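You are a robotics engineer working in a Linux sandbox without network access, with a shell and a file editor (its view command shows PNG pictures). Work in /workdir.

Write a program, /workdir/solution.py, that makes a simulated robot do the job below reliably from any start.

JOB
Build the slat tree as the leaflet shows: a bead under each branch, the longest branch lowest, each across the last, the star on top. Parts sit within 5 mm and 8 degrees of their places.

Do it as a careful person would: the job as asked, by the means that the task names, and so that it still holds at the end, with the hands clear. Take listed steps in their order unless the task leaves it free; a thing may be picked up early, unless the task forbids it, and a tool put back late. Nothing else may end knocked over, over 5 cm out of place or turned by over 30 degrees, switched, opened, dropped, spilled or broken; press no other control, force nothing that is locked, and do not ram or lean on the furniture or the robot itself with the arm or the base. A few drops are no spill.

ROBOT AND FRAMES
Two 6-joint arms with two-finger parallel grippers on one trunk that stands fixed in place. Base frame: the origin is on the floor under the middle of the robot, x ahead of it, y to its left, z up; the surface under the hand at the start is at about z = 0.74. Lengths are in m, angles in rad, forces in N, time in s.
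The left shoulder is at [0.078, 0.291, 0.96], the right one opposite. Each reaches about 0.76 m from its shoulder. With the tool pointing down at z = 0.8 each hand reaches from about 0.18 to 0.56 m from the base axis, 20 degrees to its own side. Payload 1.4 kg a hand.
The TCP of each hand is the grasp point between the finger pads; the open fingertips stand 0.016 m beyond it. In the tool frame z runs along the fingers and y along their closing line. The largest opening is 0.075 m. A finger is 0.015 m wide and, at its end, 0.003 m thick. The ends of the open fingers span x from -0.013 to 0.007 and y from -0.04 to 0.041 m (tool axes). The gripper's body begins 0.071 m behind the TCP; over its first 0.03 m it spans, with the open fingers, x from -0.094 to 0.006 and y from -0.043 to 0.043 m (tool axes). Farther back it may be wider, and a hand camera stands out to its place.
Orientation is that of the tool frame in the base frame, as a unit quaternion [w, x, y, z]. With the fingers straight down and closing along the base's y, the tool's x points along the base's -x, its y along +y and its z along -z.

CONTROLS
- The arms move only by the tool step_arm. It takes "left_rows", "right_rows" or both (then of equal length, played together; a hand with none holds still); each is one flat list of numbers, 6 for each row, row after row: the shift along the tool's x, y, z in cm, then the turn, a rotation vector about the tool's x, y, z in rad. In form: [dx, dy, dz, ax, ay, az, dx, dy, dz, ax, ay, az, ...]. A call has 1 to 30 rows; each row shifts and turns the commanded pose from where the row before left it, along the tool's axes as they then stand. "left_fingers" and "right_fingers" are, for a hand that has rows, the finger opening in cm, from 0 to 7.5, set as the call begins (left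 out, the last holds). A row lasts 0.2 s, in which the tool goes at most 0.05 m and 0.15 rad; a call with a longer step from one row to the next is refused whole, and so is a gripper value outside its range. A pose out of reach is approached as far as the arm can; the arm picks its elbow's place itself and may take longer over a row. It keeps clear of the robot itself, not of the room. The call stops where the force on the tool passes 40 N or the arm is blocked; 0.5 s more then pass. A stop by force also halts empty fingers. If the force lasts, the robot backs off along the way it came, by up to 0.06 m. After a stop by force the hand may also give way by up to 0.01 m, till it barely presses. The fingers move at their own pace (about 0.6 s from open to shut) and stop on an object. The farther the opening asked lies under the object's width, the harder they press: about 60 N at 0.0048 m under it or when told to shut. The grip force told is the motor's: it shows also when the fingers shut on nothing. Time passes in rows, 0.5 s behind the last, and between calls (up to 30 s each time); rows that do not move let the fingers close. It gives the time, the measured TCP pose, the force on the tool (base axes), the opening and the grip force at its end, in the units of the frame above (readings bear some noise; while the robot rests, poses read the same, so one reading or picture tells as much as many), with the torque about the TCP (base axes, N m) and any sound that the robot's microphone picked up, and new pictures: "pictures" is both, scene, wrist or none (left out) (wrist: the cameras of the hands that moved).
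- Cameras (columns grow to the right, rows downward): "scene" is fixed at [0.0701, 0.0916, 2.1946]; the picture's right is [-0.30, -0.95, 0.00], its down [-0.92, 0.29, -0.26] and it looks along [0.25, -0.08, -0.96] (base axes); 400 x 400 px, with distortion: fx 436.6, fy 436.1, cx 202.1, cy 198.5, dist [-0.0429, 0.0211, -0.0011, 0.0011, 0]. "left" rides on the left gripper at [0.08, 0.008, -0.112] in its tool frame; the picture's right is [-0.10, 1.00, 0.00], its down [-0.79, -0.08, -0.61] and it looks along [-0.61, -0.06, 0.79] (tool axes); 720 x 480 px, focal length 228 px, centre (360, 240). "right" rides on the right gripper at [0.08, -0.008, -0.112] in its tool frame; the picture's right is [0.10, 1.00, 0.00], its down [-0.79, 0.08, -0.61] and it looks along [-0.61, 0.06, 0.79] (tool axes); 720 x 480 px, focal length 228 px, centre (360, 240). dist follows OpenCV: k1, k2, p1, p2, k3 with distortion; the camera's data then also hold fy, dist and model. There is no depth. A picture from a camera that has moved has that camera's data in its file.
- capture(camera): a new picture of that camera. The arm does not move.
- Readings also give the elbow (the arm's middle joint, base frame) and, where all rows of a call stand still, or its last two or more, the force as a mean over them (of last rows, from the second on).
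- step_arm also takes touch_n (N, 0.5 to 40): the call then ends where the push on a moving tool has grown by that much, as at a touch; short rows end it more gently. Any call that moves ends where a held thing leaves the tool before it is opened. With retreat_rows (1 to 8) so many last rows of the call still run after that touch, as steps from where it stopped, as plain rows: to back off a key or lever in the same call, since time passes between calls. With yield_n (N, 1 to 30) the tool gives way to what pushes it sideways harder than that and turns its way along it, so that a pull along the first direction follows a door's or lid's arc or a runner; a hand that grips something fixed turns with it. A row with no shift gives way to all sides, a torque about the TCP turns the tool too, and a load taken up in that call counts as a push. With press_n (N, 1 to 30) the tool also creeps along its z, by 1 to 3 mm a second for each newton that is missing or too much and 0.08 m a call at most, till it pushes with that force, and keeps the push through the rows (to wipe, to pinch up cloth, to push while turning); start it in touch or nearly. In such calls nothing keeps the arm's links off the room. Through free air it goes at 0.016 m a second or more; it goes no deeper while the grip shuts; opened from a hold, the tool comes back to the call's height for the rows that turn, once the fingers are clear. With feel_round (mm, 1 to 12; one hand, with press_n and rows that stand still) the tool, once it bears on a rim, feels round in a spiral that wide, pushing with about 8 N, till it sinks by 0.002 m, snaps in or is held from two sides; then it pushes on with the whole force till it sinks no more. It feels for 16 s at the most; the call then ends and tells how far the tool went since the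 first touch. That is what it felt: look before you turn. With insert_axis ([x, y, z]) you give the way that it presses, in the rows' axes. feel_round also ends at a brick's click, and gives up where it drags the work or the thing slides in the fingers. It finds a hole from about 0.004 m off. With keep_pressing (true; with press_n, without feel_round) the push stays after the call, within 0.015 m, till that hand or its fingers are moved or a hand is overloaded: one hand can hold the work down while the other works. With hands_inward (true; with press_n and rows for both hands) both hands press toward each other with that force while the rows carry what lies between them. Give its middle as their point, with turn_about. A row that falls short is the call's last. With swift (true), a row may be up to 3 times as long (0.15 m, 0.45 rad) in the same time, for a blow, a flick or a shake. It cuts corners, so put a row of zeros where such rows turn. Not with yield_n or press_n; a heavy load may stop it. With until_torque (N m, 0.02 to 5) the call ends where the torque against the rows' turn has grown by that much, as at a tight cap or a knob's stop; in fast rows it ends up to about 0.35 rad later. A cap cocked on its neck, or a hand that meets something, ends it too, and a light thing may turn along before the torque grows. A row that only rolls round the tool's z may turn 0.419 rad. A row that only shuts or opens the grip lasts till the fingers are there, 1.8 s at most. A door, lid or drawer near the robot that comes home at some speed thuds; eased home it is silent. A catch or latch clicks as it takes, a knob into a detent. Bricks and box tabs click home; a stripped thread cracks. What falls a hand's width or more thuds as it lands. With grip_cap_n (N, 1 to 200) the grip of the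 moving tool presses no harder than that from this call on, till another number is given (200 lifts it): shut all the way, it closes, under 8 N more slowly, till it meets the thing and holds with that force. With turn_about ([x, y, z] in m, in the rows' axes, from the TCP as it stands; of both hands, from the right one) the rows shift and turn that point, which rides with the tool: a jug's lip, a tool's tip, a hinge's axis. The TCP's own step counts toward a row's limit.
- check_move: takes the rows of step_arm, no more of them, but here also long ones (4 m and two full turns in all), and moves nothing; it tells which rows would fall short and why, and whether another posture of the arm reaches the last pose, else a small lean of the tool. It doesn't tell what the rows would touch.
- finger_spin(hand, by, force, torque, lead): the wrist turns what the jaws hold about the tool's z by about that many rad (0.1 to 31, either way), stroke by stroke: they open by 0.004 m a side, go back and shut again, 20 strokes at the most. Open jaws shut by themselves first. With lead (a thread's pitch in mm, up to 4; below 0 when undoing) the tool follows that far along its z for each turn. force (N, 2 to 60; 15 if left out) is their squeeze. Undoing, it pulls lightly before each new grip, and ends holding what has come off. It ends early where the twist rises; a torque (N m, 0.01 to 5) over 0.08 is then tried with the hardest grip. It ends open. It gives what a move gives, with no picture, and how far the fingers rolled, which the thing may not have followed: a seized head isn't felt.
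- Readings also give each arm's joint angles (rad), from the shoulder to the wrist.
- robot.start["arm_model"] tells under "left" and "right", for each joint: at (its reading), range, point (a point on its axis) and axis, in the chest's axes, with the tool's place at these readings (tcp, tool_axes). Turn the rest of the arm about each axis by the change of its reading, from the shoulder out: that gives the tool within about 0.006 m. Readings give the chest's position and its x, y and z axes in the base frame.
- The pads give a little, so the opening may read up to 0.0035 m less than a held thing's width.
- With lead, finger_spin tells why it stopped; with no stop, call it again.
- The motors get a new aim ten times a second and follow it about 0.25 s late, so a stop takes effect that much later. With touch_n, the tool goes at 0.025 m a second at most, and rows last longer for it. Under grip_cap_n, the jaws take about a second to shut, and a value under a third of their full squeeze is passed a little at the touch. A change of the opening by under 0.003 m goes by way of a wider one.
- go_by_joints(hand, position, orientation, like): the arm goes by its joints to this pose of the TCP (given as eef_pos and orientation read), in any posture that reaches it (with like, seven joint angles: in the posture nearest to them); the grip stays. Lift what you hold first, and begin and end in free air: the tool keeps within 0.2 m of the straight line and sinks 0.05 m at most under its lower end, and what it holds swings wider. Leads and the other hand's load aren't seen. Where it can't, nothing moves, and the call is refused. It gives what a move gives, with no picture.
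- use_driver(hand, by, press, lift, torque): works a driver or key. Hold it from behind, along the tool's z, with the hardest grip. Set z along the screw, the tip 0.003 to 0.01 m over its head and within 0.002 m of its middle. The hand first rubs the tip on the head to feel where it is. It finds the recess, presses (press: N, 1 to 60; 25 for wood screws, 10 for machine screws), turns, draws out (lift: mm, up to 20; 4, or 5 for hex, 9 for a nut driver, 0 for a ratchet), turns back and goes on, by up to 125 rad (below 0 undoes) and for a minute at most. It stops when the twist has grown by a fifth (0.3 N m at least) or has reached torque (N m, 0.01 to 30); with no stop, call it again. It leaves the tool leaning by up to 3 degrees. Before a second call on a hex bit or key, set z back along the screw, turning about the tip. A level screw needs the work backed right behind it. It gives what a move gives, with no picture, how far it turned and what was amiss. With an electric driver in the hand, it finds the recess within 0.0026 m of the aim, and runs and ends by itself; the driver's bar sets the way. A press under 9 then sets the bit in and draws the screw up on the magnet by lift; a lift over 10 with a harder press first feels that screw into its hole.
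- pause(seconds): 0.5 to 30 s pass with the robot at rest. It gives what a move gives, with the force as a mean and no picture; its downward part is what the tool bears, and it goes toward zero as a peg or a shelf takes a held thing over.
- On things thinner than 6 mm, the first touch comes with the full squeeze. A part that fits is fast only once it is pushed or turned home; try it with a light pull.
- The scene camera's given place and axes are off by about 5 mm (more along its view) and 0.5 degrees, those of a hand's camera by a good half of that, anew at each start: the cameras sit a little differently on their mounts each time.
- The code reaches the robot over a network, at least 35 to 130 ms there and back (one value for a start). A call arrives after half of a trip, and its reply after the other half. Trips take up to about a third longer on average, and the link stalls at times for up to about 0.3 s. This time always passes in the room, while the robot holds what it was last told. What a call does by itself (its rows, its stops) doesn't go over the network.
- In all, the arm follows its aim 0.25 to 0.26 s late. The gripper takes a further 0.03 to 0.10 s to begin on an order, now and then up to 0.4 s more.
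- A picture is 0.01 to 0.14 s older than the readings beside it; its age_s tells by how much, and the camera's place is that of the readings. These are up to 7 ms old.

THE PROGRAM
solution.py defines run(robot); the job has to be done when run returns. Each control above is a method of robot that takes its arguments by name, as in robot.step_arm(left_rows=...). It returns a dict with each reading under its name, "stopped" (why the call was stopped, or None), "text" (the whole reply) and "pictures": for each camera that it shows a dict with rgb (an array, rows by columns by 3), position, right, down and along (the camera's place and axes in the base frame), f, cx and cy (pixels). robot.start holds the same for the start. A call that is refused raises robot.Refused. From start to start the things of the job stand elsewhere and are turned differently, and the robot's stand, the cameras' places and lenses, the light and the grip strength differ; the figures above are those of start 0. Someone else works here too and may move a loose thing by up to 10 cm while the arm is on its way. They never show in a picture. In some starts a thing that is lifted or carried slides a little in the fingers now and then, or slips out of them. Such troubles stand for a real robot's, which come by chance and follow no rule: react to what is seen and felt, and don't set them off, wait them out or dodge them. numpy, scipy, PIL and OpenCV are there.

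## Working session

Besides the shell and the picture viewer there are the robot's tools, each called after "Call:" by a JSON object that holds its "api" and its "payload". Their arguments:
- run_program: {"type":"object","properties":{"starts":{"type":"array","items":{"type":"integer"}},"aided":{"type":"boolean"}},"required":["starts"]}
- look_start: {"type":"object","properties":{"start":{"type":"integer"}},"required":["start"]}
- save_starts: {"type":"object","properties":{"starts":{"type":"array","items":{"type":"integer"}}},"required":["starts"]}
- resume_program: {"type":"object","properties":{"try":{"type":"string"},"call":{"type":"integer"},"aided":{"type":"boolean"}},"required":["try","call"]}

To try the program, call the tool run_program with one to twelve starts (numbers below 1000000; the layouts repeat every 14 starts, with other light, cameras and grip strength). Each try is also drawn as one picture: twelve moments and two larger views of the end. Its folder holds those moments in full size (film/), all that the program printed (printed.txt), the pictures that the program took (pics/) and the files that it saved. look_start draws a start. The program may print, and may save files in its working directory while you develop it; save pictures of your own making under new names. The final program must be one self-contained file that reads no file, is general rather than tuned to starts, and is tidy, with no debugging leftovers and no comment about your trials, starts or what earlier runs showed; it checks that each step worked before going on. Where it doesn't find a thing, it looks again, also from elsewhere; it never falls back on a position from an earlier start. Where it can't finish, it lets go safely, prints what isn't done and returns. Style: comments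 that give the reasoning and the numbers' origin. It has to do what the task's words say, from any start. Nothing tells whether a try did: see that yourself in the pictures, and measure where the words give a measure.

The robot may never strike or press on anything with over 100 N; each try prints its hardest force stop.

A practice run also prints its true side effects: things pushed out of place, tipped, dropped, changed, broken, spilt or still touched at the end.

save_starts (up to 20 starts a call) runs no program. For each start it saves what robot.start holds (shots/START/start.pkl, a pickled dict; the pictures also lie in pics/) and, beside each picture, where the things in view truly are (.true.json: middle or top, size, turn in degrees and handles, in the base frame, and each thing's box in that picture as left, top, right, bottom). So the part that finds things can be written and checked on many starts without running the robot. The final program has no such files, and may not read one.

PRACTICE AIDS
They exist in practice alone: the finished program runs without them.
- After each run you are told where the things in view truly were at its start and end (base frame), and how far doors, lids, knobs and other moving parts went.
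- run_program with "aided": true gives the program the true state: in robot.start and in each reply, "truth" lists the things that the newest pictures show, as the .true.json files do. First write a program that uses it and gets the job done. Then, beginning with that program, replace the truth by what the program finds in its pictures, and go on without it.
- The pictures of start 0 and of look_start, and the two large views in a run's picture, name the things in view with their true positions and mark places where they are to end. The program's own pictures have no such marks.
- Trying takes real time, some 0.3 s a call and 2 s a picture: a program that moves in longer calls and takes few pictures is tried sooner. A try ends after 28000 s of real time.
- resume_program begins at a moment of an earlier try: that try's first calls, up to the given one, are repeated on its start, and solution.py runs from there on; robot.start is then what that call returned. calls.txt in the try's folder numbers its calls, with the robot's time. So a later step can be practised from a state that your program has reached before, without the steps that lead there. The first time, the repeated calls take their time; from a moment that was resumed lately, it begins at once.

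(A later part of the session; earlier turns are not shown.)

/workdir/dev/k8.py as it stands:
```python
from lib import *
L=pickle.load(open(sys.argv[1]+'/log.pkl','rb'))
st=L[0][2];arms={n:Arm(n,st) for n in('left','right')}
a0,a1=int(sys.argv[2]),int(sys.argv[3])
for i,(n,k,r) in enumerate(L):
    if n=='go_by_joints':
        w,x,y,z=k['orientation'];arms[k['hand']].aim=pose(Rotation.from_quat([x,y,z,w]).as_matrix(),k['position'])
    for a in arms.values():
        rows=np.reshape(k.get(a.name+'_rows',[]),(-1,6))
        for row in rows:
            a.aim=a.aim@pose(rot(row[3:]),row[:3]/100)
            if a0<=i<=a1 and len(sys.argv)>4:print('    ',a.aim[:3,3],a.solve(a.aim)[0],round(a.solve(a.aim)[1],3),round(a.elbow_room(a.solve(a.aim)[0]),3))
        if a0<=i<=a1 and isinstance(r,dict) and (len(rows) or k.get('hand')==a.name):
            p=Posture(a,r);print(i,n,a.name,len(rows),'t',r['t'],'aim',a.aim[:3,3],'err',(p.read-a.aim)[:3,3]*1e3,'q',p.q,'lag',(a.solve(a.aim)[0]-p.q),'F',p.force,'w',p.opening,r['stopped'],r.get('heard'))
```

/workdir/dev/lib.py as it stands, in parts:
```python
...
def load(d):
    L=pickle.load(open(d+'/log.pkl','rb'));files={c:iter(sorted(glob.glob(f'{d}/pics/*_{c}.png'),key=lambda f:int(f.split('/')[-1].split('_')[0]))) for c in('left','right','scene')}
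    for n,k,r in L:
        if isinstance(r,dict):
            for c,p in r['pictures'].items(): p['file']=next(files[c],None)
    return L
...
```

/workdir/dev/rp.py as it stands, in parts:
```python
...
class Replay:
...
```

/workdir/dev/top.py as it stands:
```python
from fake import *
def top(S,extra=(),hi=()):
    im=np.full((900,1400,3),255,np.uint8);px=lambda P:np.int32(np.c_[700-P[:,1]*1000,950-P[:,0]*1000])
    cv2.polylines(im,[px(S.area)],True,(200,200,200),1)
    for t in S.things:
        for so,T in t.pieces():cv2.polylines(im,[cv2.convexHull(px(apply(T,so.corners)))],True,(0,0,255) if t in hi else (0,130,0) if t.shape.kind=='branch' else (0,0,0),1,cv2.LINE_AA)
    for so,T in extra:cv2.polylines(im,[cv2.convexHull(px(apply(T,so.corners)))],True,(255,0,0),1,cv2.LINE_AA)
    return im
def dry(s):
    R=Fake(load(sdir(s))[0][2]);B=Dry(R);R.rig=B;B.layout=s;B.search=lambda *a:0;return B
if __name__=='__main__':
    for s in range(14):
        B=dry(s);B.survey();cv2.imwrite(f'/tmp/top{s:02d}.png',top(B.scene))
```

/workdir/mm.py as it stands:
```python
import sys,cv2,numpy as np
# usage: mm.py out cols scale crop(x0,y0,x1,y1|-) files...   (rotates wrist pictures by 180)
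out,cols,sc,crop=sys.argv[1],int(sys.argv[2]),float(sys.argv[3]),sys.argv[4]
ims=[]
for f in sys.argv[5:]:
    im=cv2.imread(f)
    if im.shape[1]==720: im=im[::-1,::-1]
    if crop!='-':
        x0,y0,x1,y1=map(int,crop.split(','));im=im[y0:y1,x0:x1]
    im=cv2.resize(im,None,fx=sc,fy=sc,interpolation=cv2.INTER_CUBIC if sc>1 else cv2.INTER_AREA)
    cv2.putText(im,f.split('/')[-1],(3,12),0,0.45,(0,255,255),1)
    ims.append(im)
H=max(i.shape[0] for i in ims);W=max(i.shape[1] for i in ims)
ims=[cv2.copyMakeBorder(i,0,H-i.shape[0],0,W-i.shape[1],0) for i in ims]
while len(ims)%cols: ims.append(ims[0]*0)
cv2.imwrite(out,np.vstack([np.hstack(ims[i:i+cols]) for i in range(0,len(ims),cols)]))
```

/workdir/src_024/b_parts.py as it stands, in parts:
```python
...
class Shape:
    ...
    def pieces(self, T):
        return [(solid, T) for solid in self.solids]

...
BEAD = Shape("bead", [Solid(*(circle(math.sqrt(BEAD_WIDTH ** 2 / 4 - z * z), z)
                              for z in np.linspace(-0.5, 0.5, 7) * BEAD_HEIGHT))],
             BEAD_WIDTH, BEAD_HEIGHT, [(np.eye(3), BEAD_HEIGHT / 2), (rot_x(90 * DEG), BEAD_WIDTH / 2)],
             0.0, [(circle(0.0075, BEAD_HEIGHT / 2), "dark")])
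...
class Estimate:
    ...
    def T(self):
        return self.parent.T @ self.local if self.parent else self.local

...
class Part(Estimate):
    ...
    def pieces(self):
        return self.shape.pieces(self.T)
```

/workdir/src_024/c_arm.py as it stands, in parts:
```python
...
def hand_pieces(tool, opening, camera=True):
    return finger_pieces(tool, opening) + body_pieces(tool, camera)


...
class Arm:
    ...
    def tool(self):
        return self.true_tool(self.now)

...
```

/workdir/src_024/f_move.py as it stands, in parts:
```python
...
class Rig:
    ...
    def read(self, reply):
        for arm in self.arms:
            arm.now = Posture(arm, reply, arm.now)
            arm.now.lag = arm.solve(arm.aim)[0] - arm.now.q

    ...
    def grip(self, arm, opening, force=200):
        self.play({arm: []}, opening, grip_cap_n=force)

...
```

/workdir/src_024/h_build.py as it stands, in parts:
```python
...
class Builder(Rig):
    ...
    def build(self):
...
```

View /workdir/v1.png

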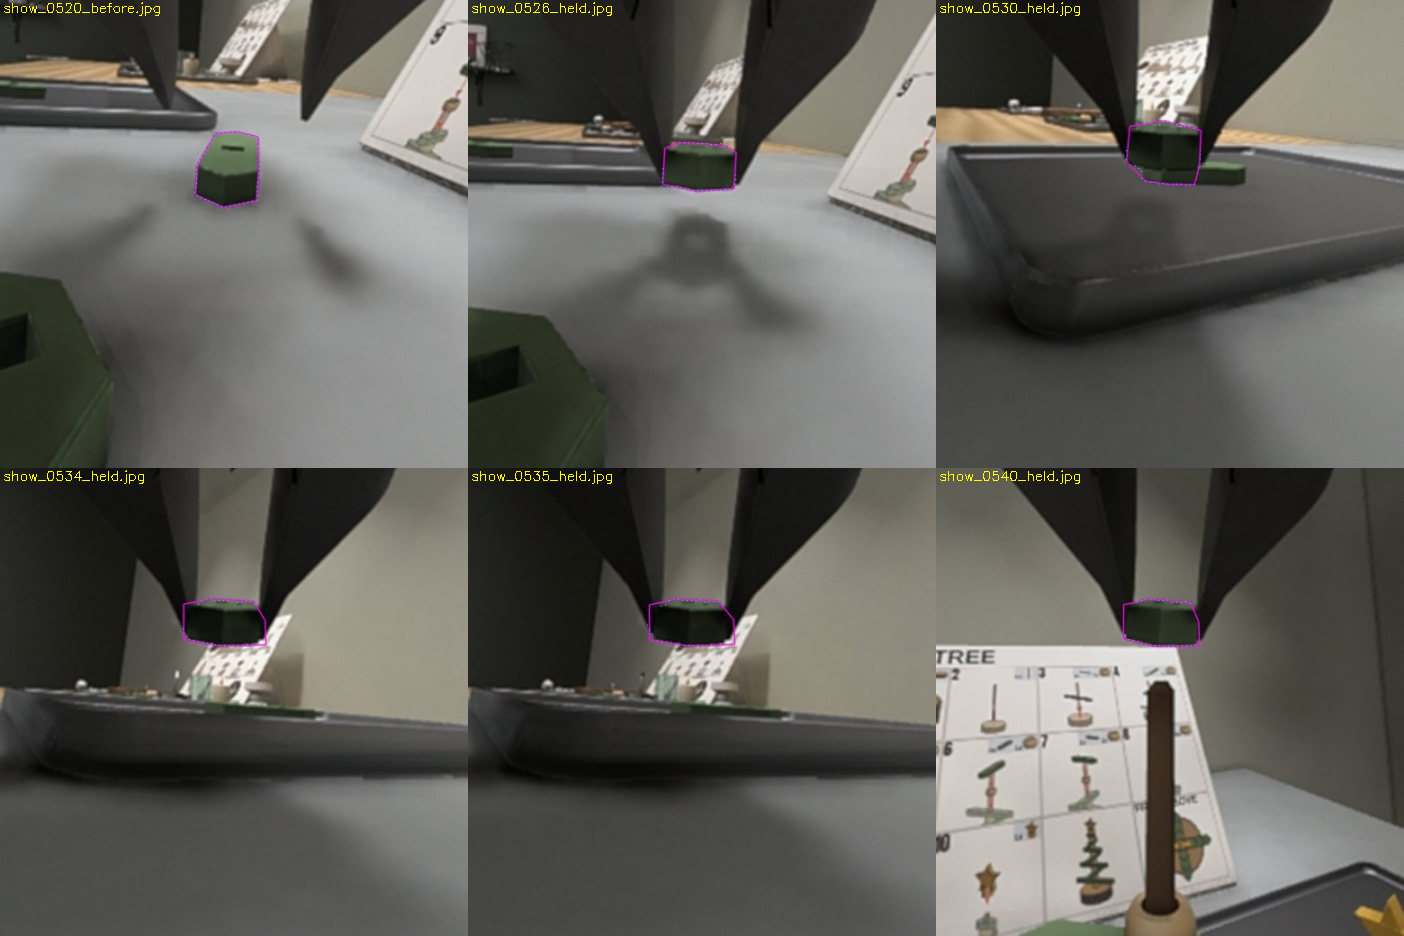

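```bash
cd /workdir && cut -c1-200 runs/024_start36/log.txt | grep -E "\] (sighted|take|put|push|pulled|tip|GONE|MISHAP|clear|before bead|HEARD)" | grep -vE "False \[ ?(7[0-9][0-9]|8[0-9][0-9]|9[0-9][0-9]|10[0-9][0-9])" | head -90
```

```text
[30 21s] take trunk right 0.0 1.5996
[44 22s] MISHAP the stand is no longer where it was
[65 39s] take bead left 36.0 2.106
[72 40s] before bead 0.87/63
[80 48s] put bead 1.5752
[86 51s] take bead right 58.0 1.0979
[92 51s] before bead 0.86/30
[119 57s] push 180 mm branch left
[126 57s] tip down [1.94 1.02 4.1 ] [ 0.5 -0.9  3. ]
[127 57s] pulled [4.35 0.24 2.39] [ 8.1 -2.1 -3.9] goal [598.04  39.81 746.15] 85.0413
[131 57s] sighted 180 mm branch 0.9852 True [644.66  39.08 744.94] 120.8929 [0. 0. 1.]
[131 57s] take 180 mm branch left 52.0 0.9394
[160 60s] take bead right 47.0 0.7294
[164 60s] before bead 0.92/62
[185 62s] push 158 mm branch left
[190 62s] tip down [4.32 1.66 3.68] [-8.3 -2.3  4.1]
[191 62s] pulled [8.28 2.05 4.42] [ 6.4  1.9 -1.6] goal [570.44 423.93 750.09] 89.9466
[195 62s] sighted 158 mm branch 0.9456 True [573.06 424.14 749.32] 90.066 [0. 0. 1.]
[195 63s] take 158 mm branch left 47.0 2.476
[206 64s] put 158 mm branch 1.3127
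[214 65s] take 158 mm branch right 47.0 0.9229
[248 69s] take bead right 47.0 0.6713
[253 69s] before bead 0.83/43
[278 70s] take 136 mm branch left 47.0 0.8763
[301 72s] take bead right 47.0 0.6029
[304 72s] before bead 0.89/62
[328 73s] take 114 mm branch left 52.0 2.27
[336 74s] put 114 mm branch 1.5527
[345 74s] take 114 mm branch right 52.0 0.9208
[373 78s] take bead right 52.0 1.0602
[377 78s] before bead 0.93/61
[405 81s] push 92 mm branch left
[412 81s] tip down [ 1.89 -0.78  2.62] [-7.6  1.8  4.1]
[413 81s] pulled [6.94 2.42 4.13] [ 6.  -2.9 -2.6] goal [551.36 201.92 746.17] 73.8427
[417 81s] sighted 92 mm branch 0.9389 True [552.52 206.19 744.98] 75.6786 [0. 0. 1.]
[417 82s] take 92 mm branch left 0.0 2.0648
[428 82s] put 92 mm branch 1.0545
[434 82s] take 92 mm branch left 47.0 0.7752
[461 86s] take bead right 47.0 1.0725
[464 86s] before bead 0.85/62
[484 88s] take 70 mm branch left 15.0 2.3123
[495 88s] put 70 mm branch 1.2283
[500 88s] take 70 mm branch right 52.0 0.8532
[526 94s] push bead right
[530 94s] before bead 0.86/63
[533 94s] tip down [3.02 1.76 1.3 ] [-13.4  -2.8   2.6]
[534 94s] pulled [0.63 0.44 1.52] [-13.6  -2.4   2.4] goal [617.81 -54.87 747.67] 144.79
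[538 94s] sighted bead 0.8181 False [614.6  -52.06 753.53] -92.1412 [0. 1. 0.]
[555 97s] sighted bead 0.7212 False [613.26 -53.69 753.56] 75.3554 [-0.  1.  0.]
[559 97s] sighted bead 0.6994 False [613.11 -52.22 753.5 ] 65.1847 [-0.  1.  0.]
[567 98s] sighted bead 0.7611 False [615.35 -51.15 753.58] -96.9874 [0. 1. 0.]
[569 98s] sighted bead 0.8426 False [619.58 -60.48 748.31] 99.92 [0. 0. 1.]
[573 99s] MISHAP no bead is to be seen
[579 99s] sighted bead 0.6219 False [612.84 -51.26 753.64] 54.0269 [-0.  1.  0.]
[608 103s] sighted bead 0.7634 False [614.26 -53.94 754.3 ] 98.8878 [0. 1. 0.]
[612 103s] sighted bead 0.7227 False [614.27 -51.32 753.27] 82.3377 [0. 1. 0.]
[614 103s] MISHAP no bead is to be seen
[620 104s] sighted bead 0.7637 False [613.77 -52.28 753.26] -100.6192 [-0.  1.  0.]
[628 105s] sighted bead 0.6273 False [610.83 -54.88 753.59] -121.6958 [-0.  1.  0.]
[649 107s] sighted bead 0.6902 False [615.81 -50.93 753.24] -110.3401 [0. 1. 0.]
[653 108s] sighted bead 0.5797 False [614.06 -50.79 753.37] 48.6647 [0. 1. 0.]
[655 108s] MISHAP no bead is to be seen
[660 108s] sighted bead 0.5749 True [612.08 -50.93 753.43] 57.0779 [0. 1. 0.]
[660 108s] clear star
[670 109s] put star 0.1623
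[682 109s] sighted bead 0.6765 False [614.78 -51.72 753.03] -154.9915 [0. 1. 0.]
[704 113s] sighted bead 0.7816 False [614.34 -51.95 753.46] 83.8382 [-0.  1.  0.]
[708 113s] sighted bead 0.7515 False [615.82 -54.16 754.24] 85.5714 [0. 1. 0.]
[712 113s] sighted bead 0.8272 False [613.95 -54.42 754.19] -93.8701 [-0.  1.  0.]
[716 114s] sighted bead 0.724 False [614.23 -51.24 753.47] 81.6082 [0. 1. 0.]
[718 114s] MISHAP no bead is to be seen
[735 117s] sighted bead 0.6531 False [261.94 -85.58 754.51] 88.1671 [0. 1. 0.]
[735 117s] sighted bead 0.6008 False [158.28 -14.17 753.67] 76.0065 [0. 1. 0.]
[747 118s] sighted bead 0.6734 True [614.01 -41.62 755.04] 148.437 [-0.  1.  0.]
[747 118s] MISHAP no hand gets at the bead
[749 119s] sighted bead 0.6517 False [613.29 -52.32 753.75] -123.112 [0. 1. 0.]
[760 120s] sighted bead 0.6055 False [615.68 -50.83 748.23] 50.2966 [0. 0. 1.]
[788 123s] MISHAP no bead is to be seen
[825 127s] sighted bead 0.6774 False [614.19 -50.98 753.5 ] 67.9712 [0. 1. 0.]
[831 128s] MISHAP no bead is to be seen
[851 131s] sighted bead 0.685 False [613.89 -52.58 753.52] 77.0703 [-0.  1.  0.]
[855 131s] sighted bead 0.7003 False [613.74 -52.54 753.71] -114.9043 [-0.  1.  0.]
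[863 132s] sighted bead 0.7903 False [614.22 -53.   754.06] -98.319 [-0.  1.  0.]
[867 132s] sighted bead 0.7446 False [614.26 -52.51 753.23] 82.9402 [0. 1. 0.]
[869 133s] MISHAP no bead is to be seen
[873 133s] sighted bead 0.7261 False [614.08 -52.18 752.9 ] -97.4138 [-0.  1.  0.]
[891 136s] sighted bead 0.5951 False [612.1  -52.92 753.7 ] -122.8999 [-0.  1.  0.]
[904 137s] sighted bead 0.7253 False [613.98 -51.48 753.89] -104.9517 [-0.  1.  0.]
[908 138s] sighted bead 0.5586 True [614.29 -52.62 753.46] 159.856 [0. 1. 0.]
[908 139s] MISHAP no hand gets at the bead
```

View /workdir/runs/024_start36/film.png

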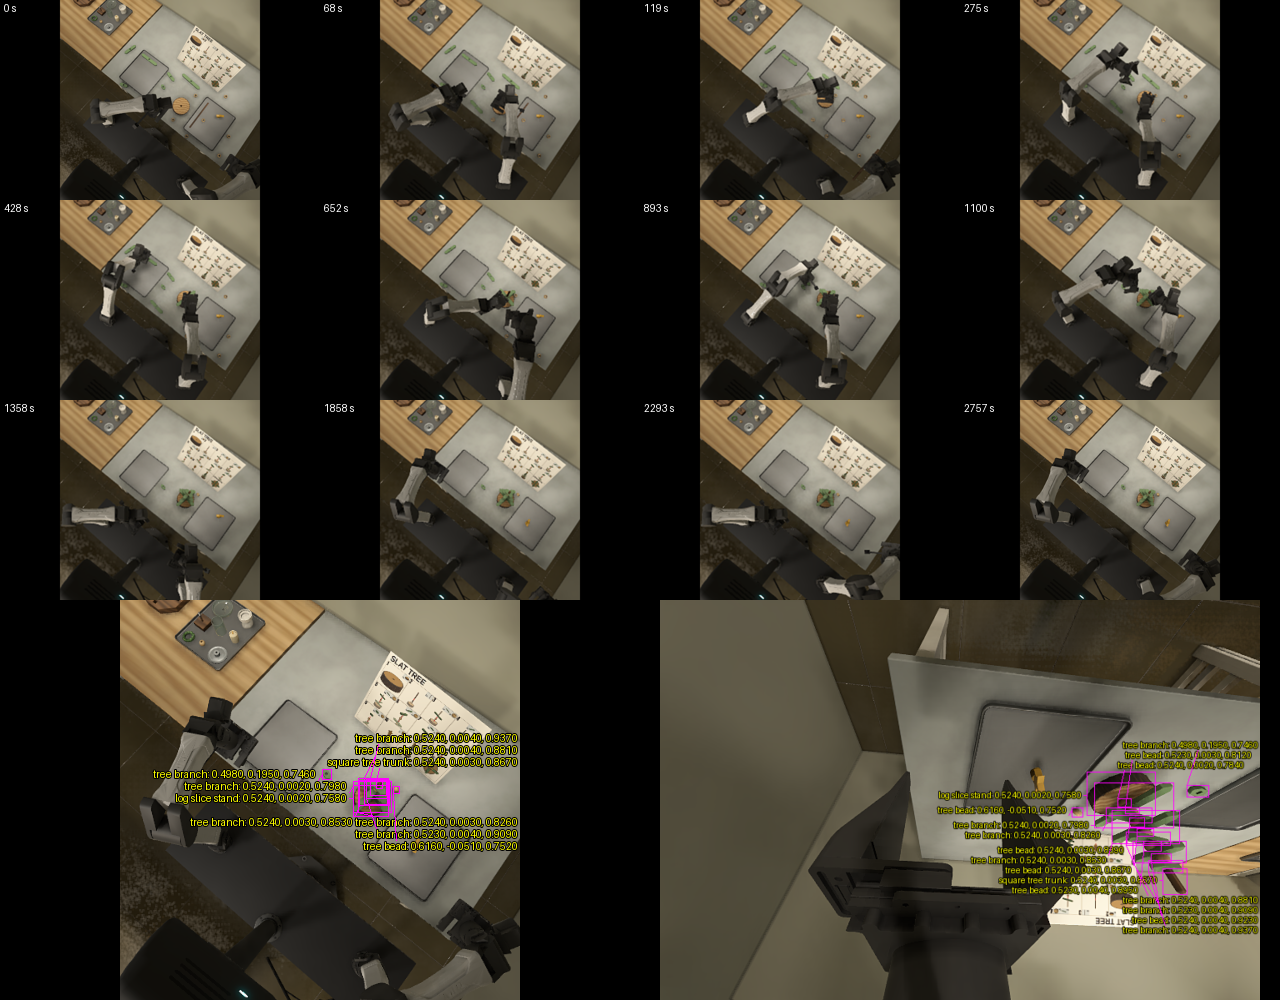

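```bash
cd /workdir && python3 mm.py v1.png 2 1.0 - runs/024_start36/show_0{530_before,538_search,567_search,569_search}.jpg; cd dev; python3 k8.py ../runs/024_start36 529 536 | cut -c1-260; cat > q3.py <<'E'
from rp import *
from top import top
import lib
for f in sorted(glob.glob('/workdir/src_024/*.py')): exec(compile(open(f).read(),f,'exec'),lib.__dict__)
R=Replay('/workdir/runs/024_start36',527);B=lib.Builder(R);lib.SHOW=lambda *a:0;lib.LOG=lambda *a:0
P=[];_p=B.push
B.push=lambda plan:(P.append(plan),_p(plan))
try:B.build()
except Stop:pass
pl=P[-1];print([T[:3,3] for T in pl.goal])
cv2.imwrite('/workdir/v2.png',top(B.scene,[x for T in (pl.goal[0],pl.goal[-1]) for x in hand_pieces(pl.grip.tool(T),0)]+[x for T in pl.goal for x in BEAD.pieces(T)])[100:700,300:1200])
E
time python3 q3.py
```

```text
529 step_arm right 8 t 1110.9 aim [ 0.594 -0.059  0.79 ] err [ 0.05  -1.811  1.702] q [ 0.286  1.111  1.     0.532  0.89  -0.862] lag [-0.     0.007 -0.002 -0.005 -0.015 -0.011] F [-7.  -2.3  2.1] w 0.0001 None None
530 step_arm right 1 t 1111.7 aim [ 0.594 -0.059  0.79 ] err [ 0.35  -1.311  1.902] q [ 0.286  1.111  0.999  0.53   0.889 -0.864] lag [-0.001  0.007 -0.001 -0.004 -0.014 -0.01 ] F [-6.9 -1.7  2.8] w 0.0001 None None
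531 step_arm right 7 t 1113.7 aim [ 0.598 -0.046  0.776] err [-1.623 -0.03   2.175] q [ 0.309  1.17   0.944  0.514  0.891 -0.835] lag [ 0.     0.01  -0.012 -0.     0.005  0.008] F [-11.8  -4.1   2.8] w 0.0001 None None
532 step_arm right 2 t 1114.8 aim [ 0.595 -0.049  0.773] err [1.337 2.111 3.657] q [ 0.306  1.175  0.939  0.517  0.891 -0.836] lag [-0.     0.007 -0.006  0.013  0.011  0.006] F [-13.5  -3.3   2.6] w 0.0001 None None
533 step_arm right 7 t 1116.8 aim [ 0.599 -0.049  0.765] err [0.768 1.94  3.438] q [ 0.305  1.202  0.922  0.503  0.895 -0.836] lag [-0.001 -0.002  0.016 -0.013  0.009  0.006] F [-13.4  -2.8   2.6] w 0.0001 None None
534 step_arm right 11 t 1119.6 aim [ 0.619 -0.069  0.765] err [2.683 1.021 3.648] q [ 0.258  1.326  0.665  0.671  0.871 -0.885] lag [-0.001  0.007 -0.004  0.013 -0.005 -0.013] F [-13.6  -2.4   2.4] w 0.0001 None None
535 step_arm right 7 t 1121.5 aim [ 0.616 -0.082  0.791] err [-0.353  0.405 -4.753] q [ 0.238  1.253  0.734  0.705  0.866 -0.914] lag [-0.004 -0.013  0.012 -0.005 -0.014 -0.006] F [ 7.6  2.  -4.4] w 0.0001 None None
536 step_arm right 8 t 1123.8 aim [ 0.577 -0.122  0.899] err [ 3.255  0.594 -2.299] q [ 0.254  0.912  0.878  0.927  1.144 -0.709] lag [ 0.004 -0.003 -0.008  0.022  0.012  0.007] F [13.1  1.6  0.6] w 0.0001 None None
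Trying again: the stand is no longer where it was
[array([ 0.598, -0.041,  0.748]), array([ 0.608, -0.048,  0.748]), array([ 0.618, -0.055,  0.748])]
real	1m24.465s
user	1m23.258s
sys	0m0.539s
```

View /workdir/v1.png

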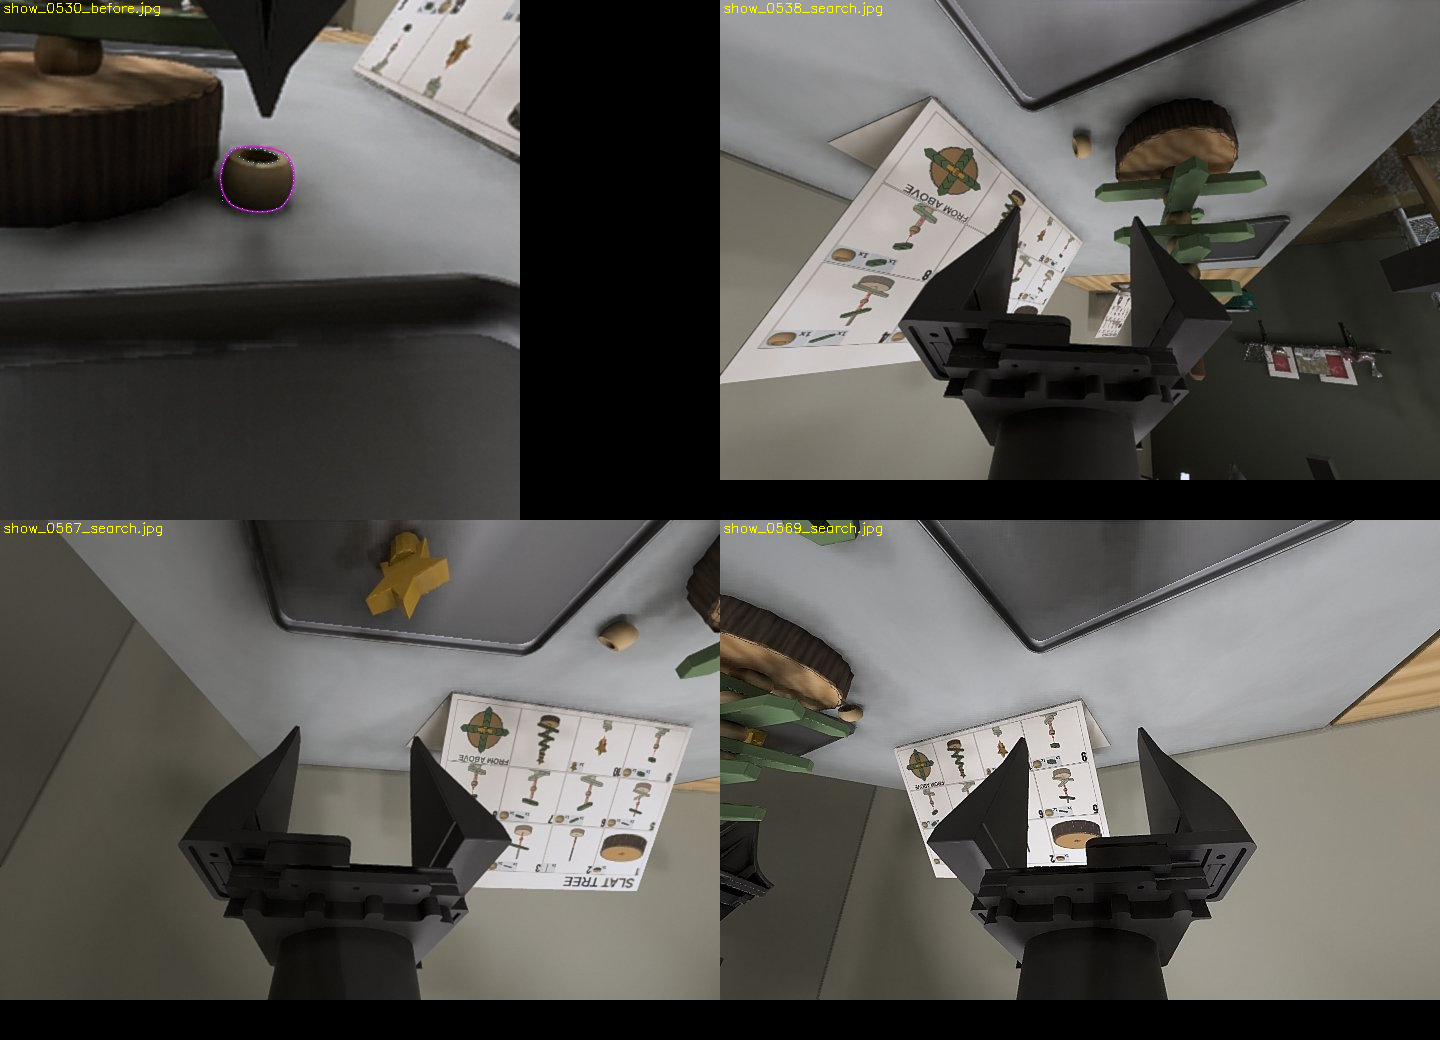

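View /workdir/v2.png

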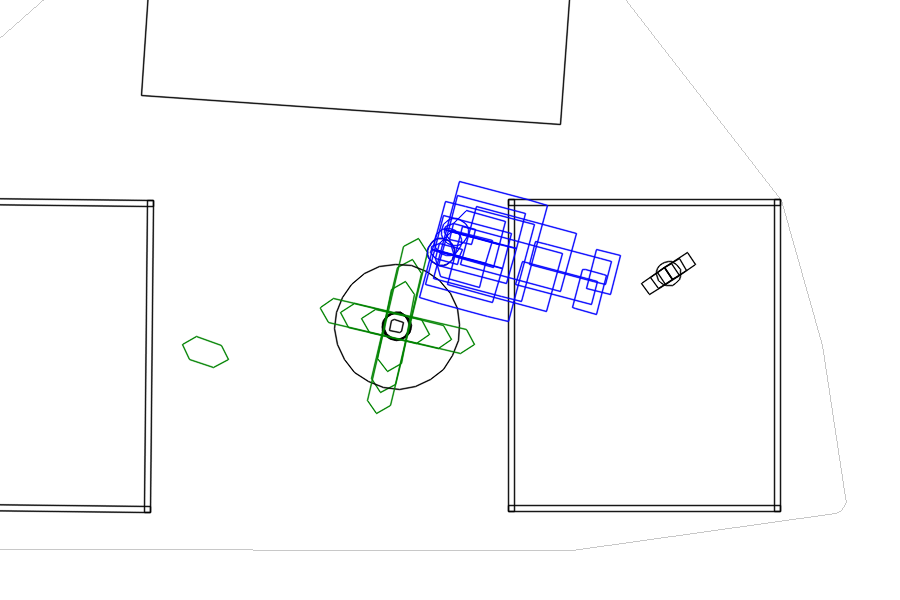

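```bash
cd /workdir/dev && cat > q4.py <<'E'
import pickle,glob,collections
C=collections.Counter()
for f in sorted(glob.glob('../runs/0[12]*/log.pkl')):
    if '024' in f:continue
    try:L=pickle.load(open(f,'rb'))
    except Exception as e:continue
    for n,k,r in L:
        if isinstance(r,dict):
            for t in r.get('truth',[]):
                if t['name'] in('tree bead','tree branch','tree top star') and 3<t['tilt']<177 and t['centre'][2]<.76:C[(f.split('/')[2],t['name'],t['tilt'],round(t['centre'][2],3))]+=1
for k,v in C.items():
    if v>3:print(k,v)
E
python3 q4.py; cd ..; for s in 30 31; do cut -c1-170 runs/024_start$s/log.txt | grep -v "sighted bead"| grep -A16 "take star" | head -24; done; cut -c1-170 runs/024_start31/log.txt | sed -n 1,60p
```

```text
('010_start22', 'tree bead', 65, 0.752) 1144
('017_start20', 'tree bead', 169, 0.756) 11
('017_start20', 'tree bead', 11, 0.755) 11
('017_start20', 'tree top star', 97, 0.751) 5
('023_start4', 'tree branch', 90, 0.752) 50
('023_start7', 'tree top star', 81, 0.757) 217
[561 87s] take star right 47.0 0.4029
[565 87s] before star 0.84/86
[566 87s] settle [2.3  0.87 2.26] [0.3 0.3 3.5]
[567 87s] settle [2.02 1.59 0.07] [-4.7  2.1  2.8]
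[568 87s] settle [ 1.35  0.05 -0.19] [ 5.3 -1.3 -2.6]
[569 87s] width 0.0227 0.014
[571 87s] MISHAP the right hand missed the star
[574 88s] sighted star 0.872 True [ 610.13 -354.51  770.07] 37.0913 [0. 0. 1.]
[574 88s] search 
[574 88s] take star right 36.0 0.6239
[577 88s] before star 0.80/65
[578 88s] settle [2.45 0.57 1.03] [-2.1  0.2  3. ]
[579 88s] settle [1.69 0.18 0.14] [ 0.  -0.3  2.4]
[580 88s] settle [-2.63  0.97 -3.3 ] [ 7.  -2.2 -1.1]
[581 88s] settle [2.04 0.16 2.72] [-9.2  2.2  2.2]
[582 88s] settle [-1.46 -2.11 -0.93] [-4.1  2.4  0.8]
[583 88s] width 0.0131 0.014
[585 88s] held star 0.79/56
[585 88s] in hand 1 [ 1.5  -1.31 -2.59] [ 0.06 -1.72 -0.67]
[585 88s] mount star 0.3548
[590 89s] tree stand 0.82/19 | trunk 0.87/28 | star 0.76/94
[590 89s] off 0.02 [-1.03  0.52  0.15] [0.1  0.64 0.3 ] [-0.5 -2.   1. ]
[592 89s] tree stand 0.85/20 | trunk 0.84/21 | star 0.76/95
[592 90s] off 0.007 [2.33 1.01 0.53] [ 0.23  0.22 -0.3 ] [6.7 5.2 3. ]
[530 73s] take star right 47.0 0.6418
[533 73s] before star 0.80/85
[534 73s] settle [-1.84 -2.16  1.6 ] [-3.9  0.8  2.7]
[535 73s] settle [ 1.39 -0.97  0.78] [-9.6 -0.3  1.8]
[536 73s] settle [-4.02 -0.42 -4.35] [ 9.3  0.9 -3.4]
[537 73s] settle [3.45 0.7  2.21] [-2.9 -0.8 -2.3]
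[538 73s] settle [-2.64  0.42 -1.73] [10.4  2.  -2. ]
[539 73s] width 0.0225 0.014
[541 73s] MISHAP the right hand missed the star
[544 74s] sighted star 0.8858 True [ 588.67 -382.88  774.98] -72.572 [0. 0. 1.]
[544 74s] search 
[544 74s] take star right 58.0 0.7022
[547 74s] before star 0.87/77
[548 74s] settle [-2.64 -1.34  0.94] [-5.7 -0.7  2.1]
[549 74s] settle [ 0.55 -0.86  1.53] [-8.3 -1.7  2.9]
[550 74s] settle [-0.15  0.53 -0.  ] [-4.7 -1.5  2.2]
[551 74s] width 0.0132 0.014
[553 74s] held star 0.80/66
[553 74s] in hand 1 [-0.53 -0.28 -2.8 ] [-1.17 -8.55 -0.79]
[553 74s] mount star 0.274
[559 75s] tree stand 0.77/5 | trunk 0.65/38 | star 0.77/127
[559 75s] off 0.02 [ 0.8  -4.02  1.12] [-6.29 -1.53 -0.34] [-4.9 -2.2 -1.9]
[561 75s] tree stand 0.94/4 | trunk 0.52/35 | star 0.75/130
[561 75s] off 0.007 [ 0.46 -2.22 -0.46] [-0.59 -0.55  0.19] [4.7 1.  1.3]
[26 20s] stand stand 0.00/0
[28 20s] stand stand 0.00/0
[30 21s] stand stand 0.00/0
[30 21s] take trunk right -15.0 1.4582
[33 21s] before trunk 0.94/198
[34 21s] settle [ 1.11 -0.24  0.04] [-1.6  0.1  2.6]
[35 21s] width 0.0088 0.01
[37 21s] held trunk 0.92/139
[37 21s] in hand 1 [ 6.21 -0.98  1.44] [ 0.05  1.33 -0.2 ]
[37 21s] mount trunk 0.701
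[43 21s] tree stand 0.51/500 | trunk 0.89/290
[43 21s] off 0.02 [ 0.31  0.16 -6.77] [-0.05 -0.51 -0.12] [1.2 0.8 2.6]
[45 22s] tree stand 0.48/522 | trunk 0.88/302
[45 22s] off 0.007 [ 0.08 -0.48  0.34] [ 0.5  -0.5  -0.78] [-3.2 -1.4  6. ]
[47 22s] tree stand 0.55/569 | trunk 0.92/284
[47 22s] off -0.012 [ 0.01 -0.44 10.16] [ 1.09 -0.91 -0.49] [-1.7 -0.4  4.7]
[48 22s] MISHAP the trunk did not go on
[49 22s] held trunk 0.87/157
[49 22s] in hand 1 [ 5.54 -0.11  1.07] [-0.02 -0.19  0.06]
[53 22s] stand stand 0.00/0
[55 23s] stand stand 0.00/0
[57 23s] stand stand 0.00/0
[57 23s] mount trunk 0.6751
[61 23s] tree stand 0.54/442 | trunk 0.89/311
[61 23s] off 0.02 [-0.92  0.6  -6.92] [-0.08  0.19  0.34] [-0.4 -0.3  3.6]
[63 23s] tree stand 0.49/476 | trunk 0.90/321
[63 23s] off 0.007 [-1.51 -0.33 -2.59] [-0.08  0.17  0.05] [-0.7 -0.2  3.6]
[65 24s] tree stand 0.54/444 | trunk 0.94/325
[65 24s] off 0.007 [0.59 0.81 0.49] [ 0.66 -0.37  0.13] [ 1.  -0.4 -4.7]
[67 24s] tree stand 0.49/530 | trunk 0.92/293
[67 24s] off -0.012 [-0.77 -1.27  9.29] [-0.16  0.33 -0.06] [0.3 1.1 1.9]
[68 24s] MISHAP the trunk did not go on
[69 24s] held trunk 0.85/176
[69 24s] in hand 1 [ 4.52 -0.06  1.11] [-0.    0.26  0.01]
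[73 24s] stand stand 0.00/0
[75 24s] stand stand 0.00/0
[77 25s] stand stand 0.00/0
[77 25s] mount trunk 0.674
[81 25s] tree stand 0.54/411 | trunk 0.93/321
[81 25s] off 0.02 [ 0.84  2.95 -6.42] [-0.12 -0.14  0.05] [ 0.5 -0.4  3.6]
[83 25s] tree stand 0.51/461 | trunk 0.93/324
[83 25s] off 0.007 [-1.46 -1.82 -0.87] [-0.29  0.18 -0.03] [-0.6  0.3  3.9]
[85 25s] tree stand 0.52/442 | trunk 0.93/324
[85 25s] off 0.007 [0.87 0.67 1.44] [ 0.15 -0.13 -0.08] [-4.  -3.5  2.1]
[87 26s] tree stand 0.53/520 | trunk 0.93/294
[87 26s] off -0.012 [-0.42 -1.07  5.52] [ 0.16  0.14 -0.26] [ 0.4 -0.2  4.5]
[88 26s] down -0.004 [ 2.31 -0.29  7.83] [-4.5 -4.3  9.1] 0.0088
[89 26s] tree stand 0.46/666 | trunk 0.91/256
[89 26s] off -0.028 [0.72 0.23 4.49] [ 0.36 -0.88 -0.87] [-4.9 -4.1  8.7]
[92 26s] tree stand 0.55/586 | trunk 0.96/355
[92 30s] take bead right 47.0 2.0916
[98 31s] before bead 0.85/63
[99 31s] settle [0.85 0.35 0.36] [-8.  -3.9  2.4]
[100 31s] width 0.0255 0.027
[102 31s] held bead 0.92/36
[102 31s] in hand 1 [-0.89 -0.46 -0.31] [ 0.19  0.38 -0.21]
[102 35s] put bead 1.7134
[105 35s] held bead 0.82/36
[105 35s] in hand 1 [-0.14  0.19  0.53] [-1.84 -1.1   2.04]
[106 35s] settle [ 0.17  0.14 -0.45] [ 0.7 -1.1  2.3]
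```

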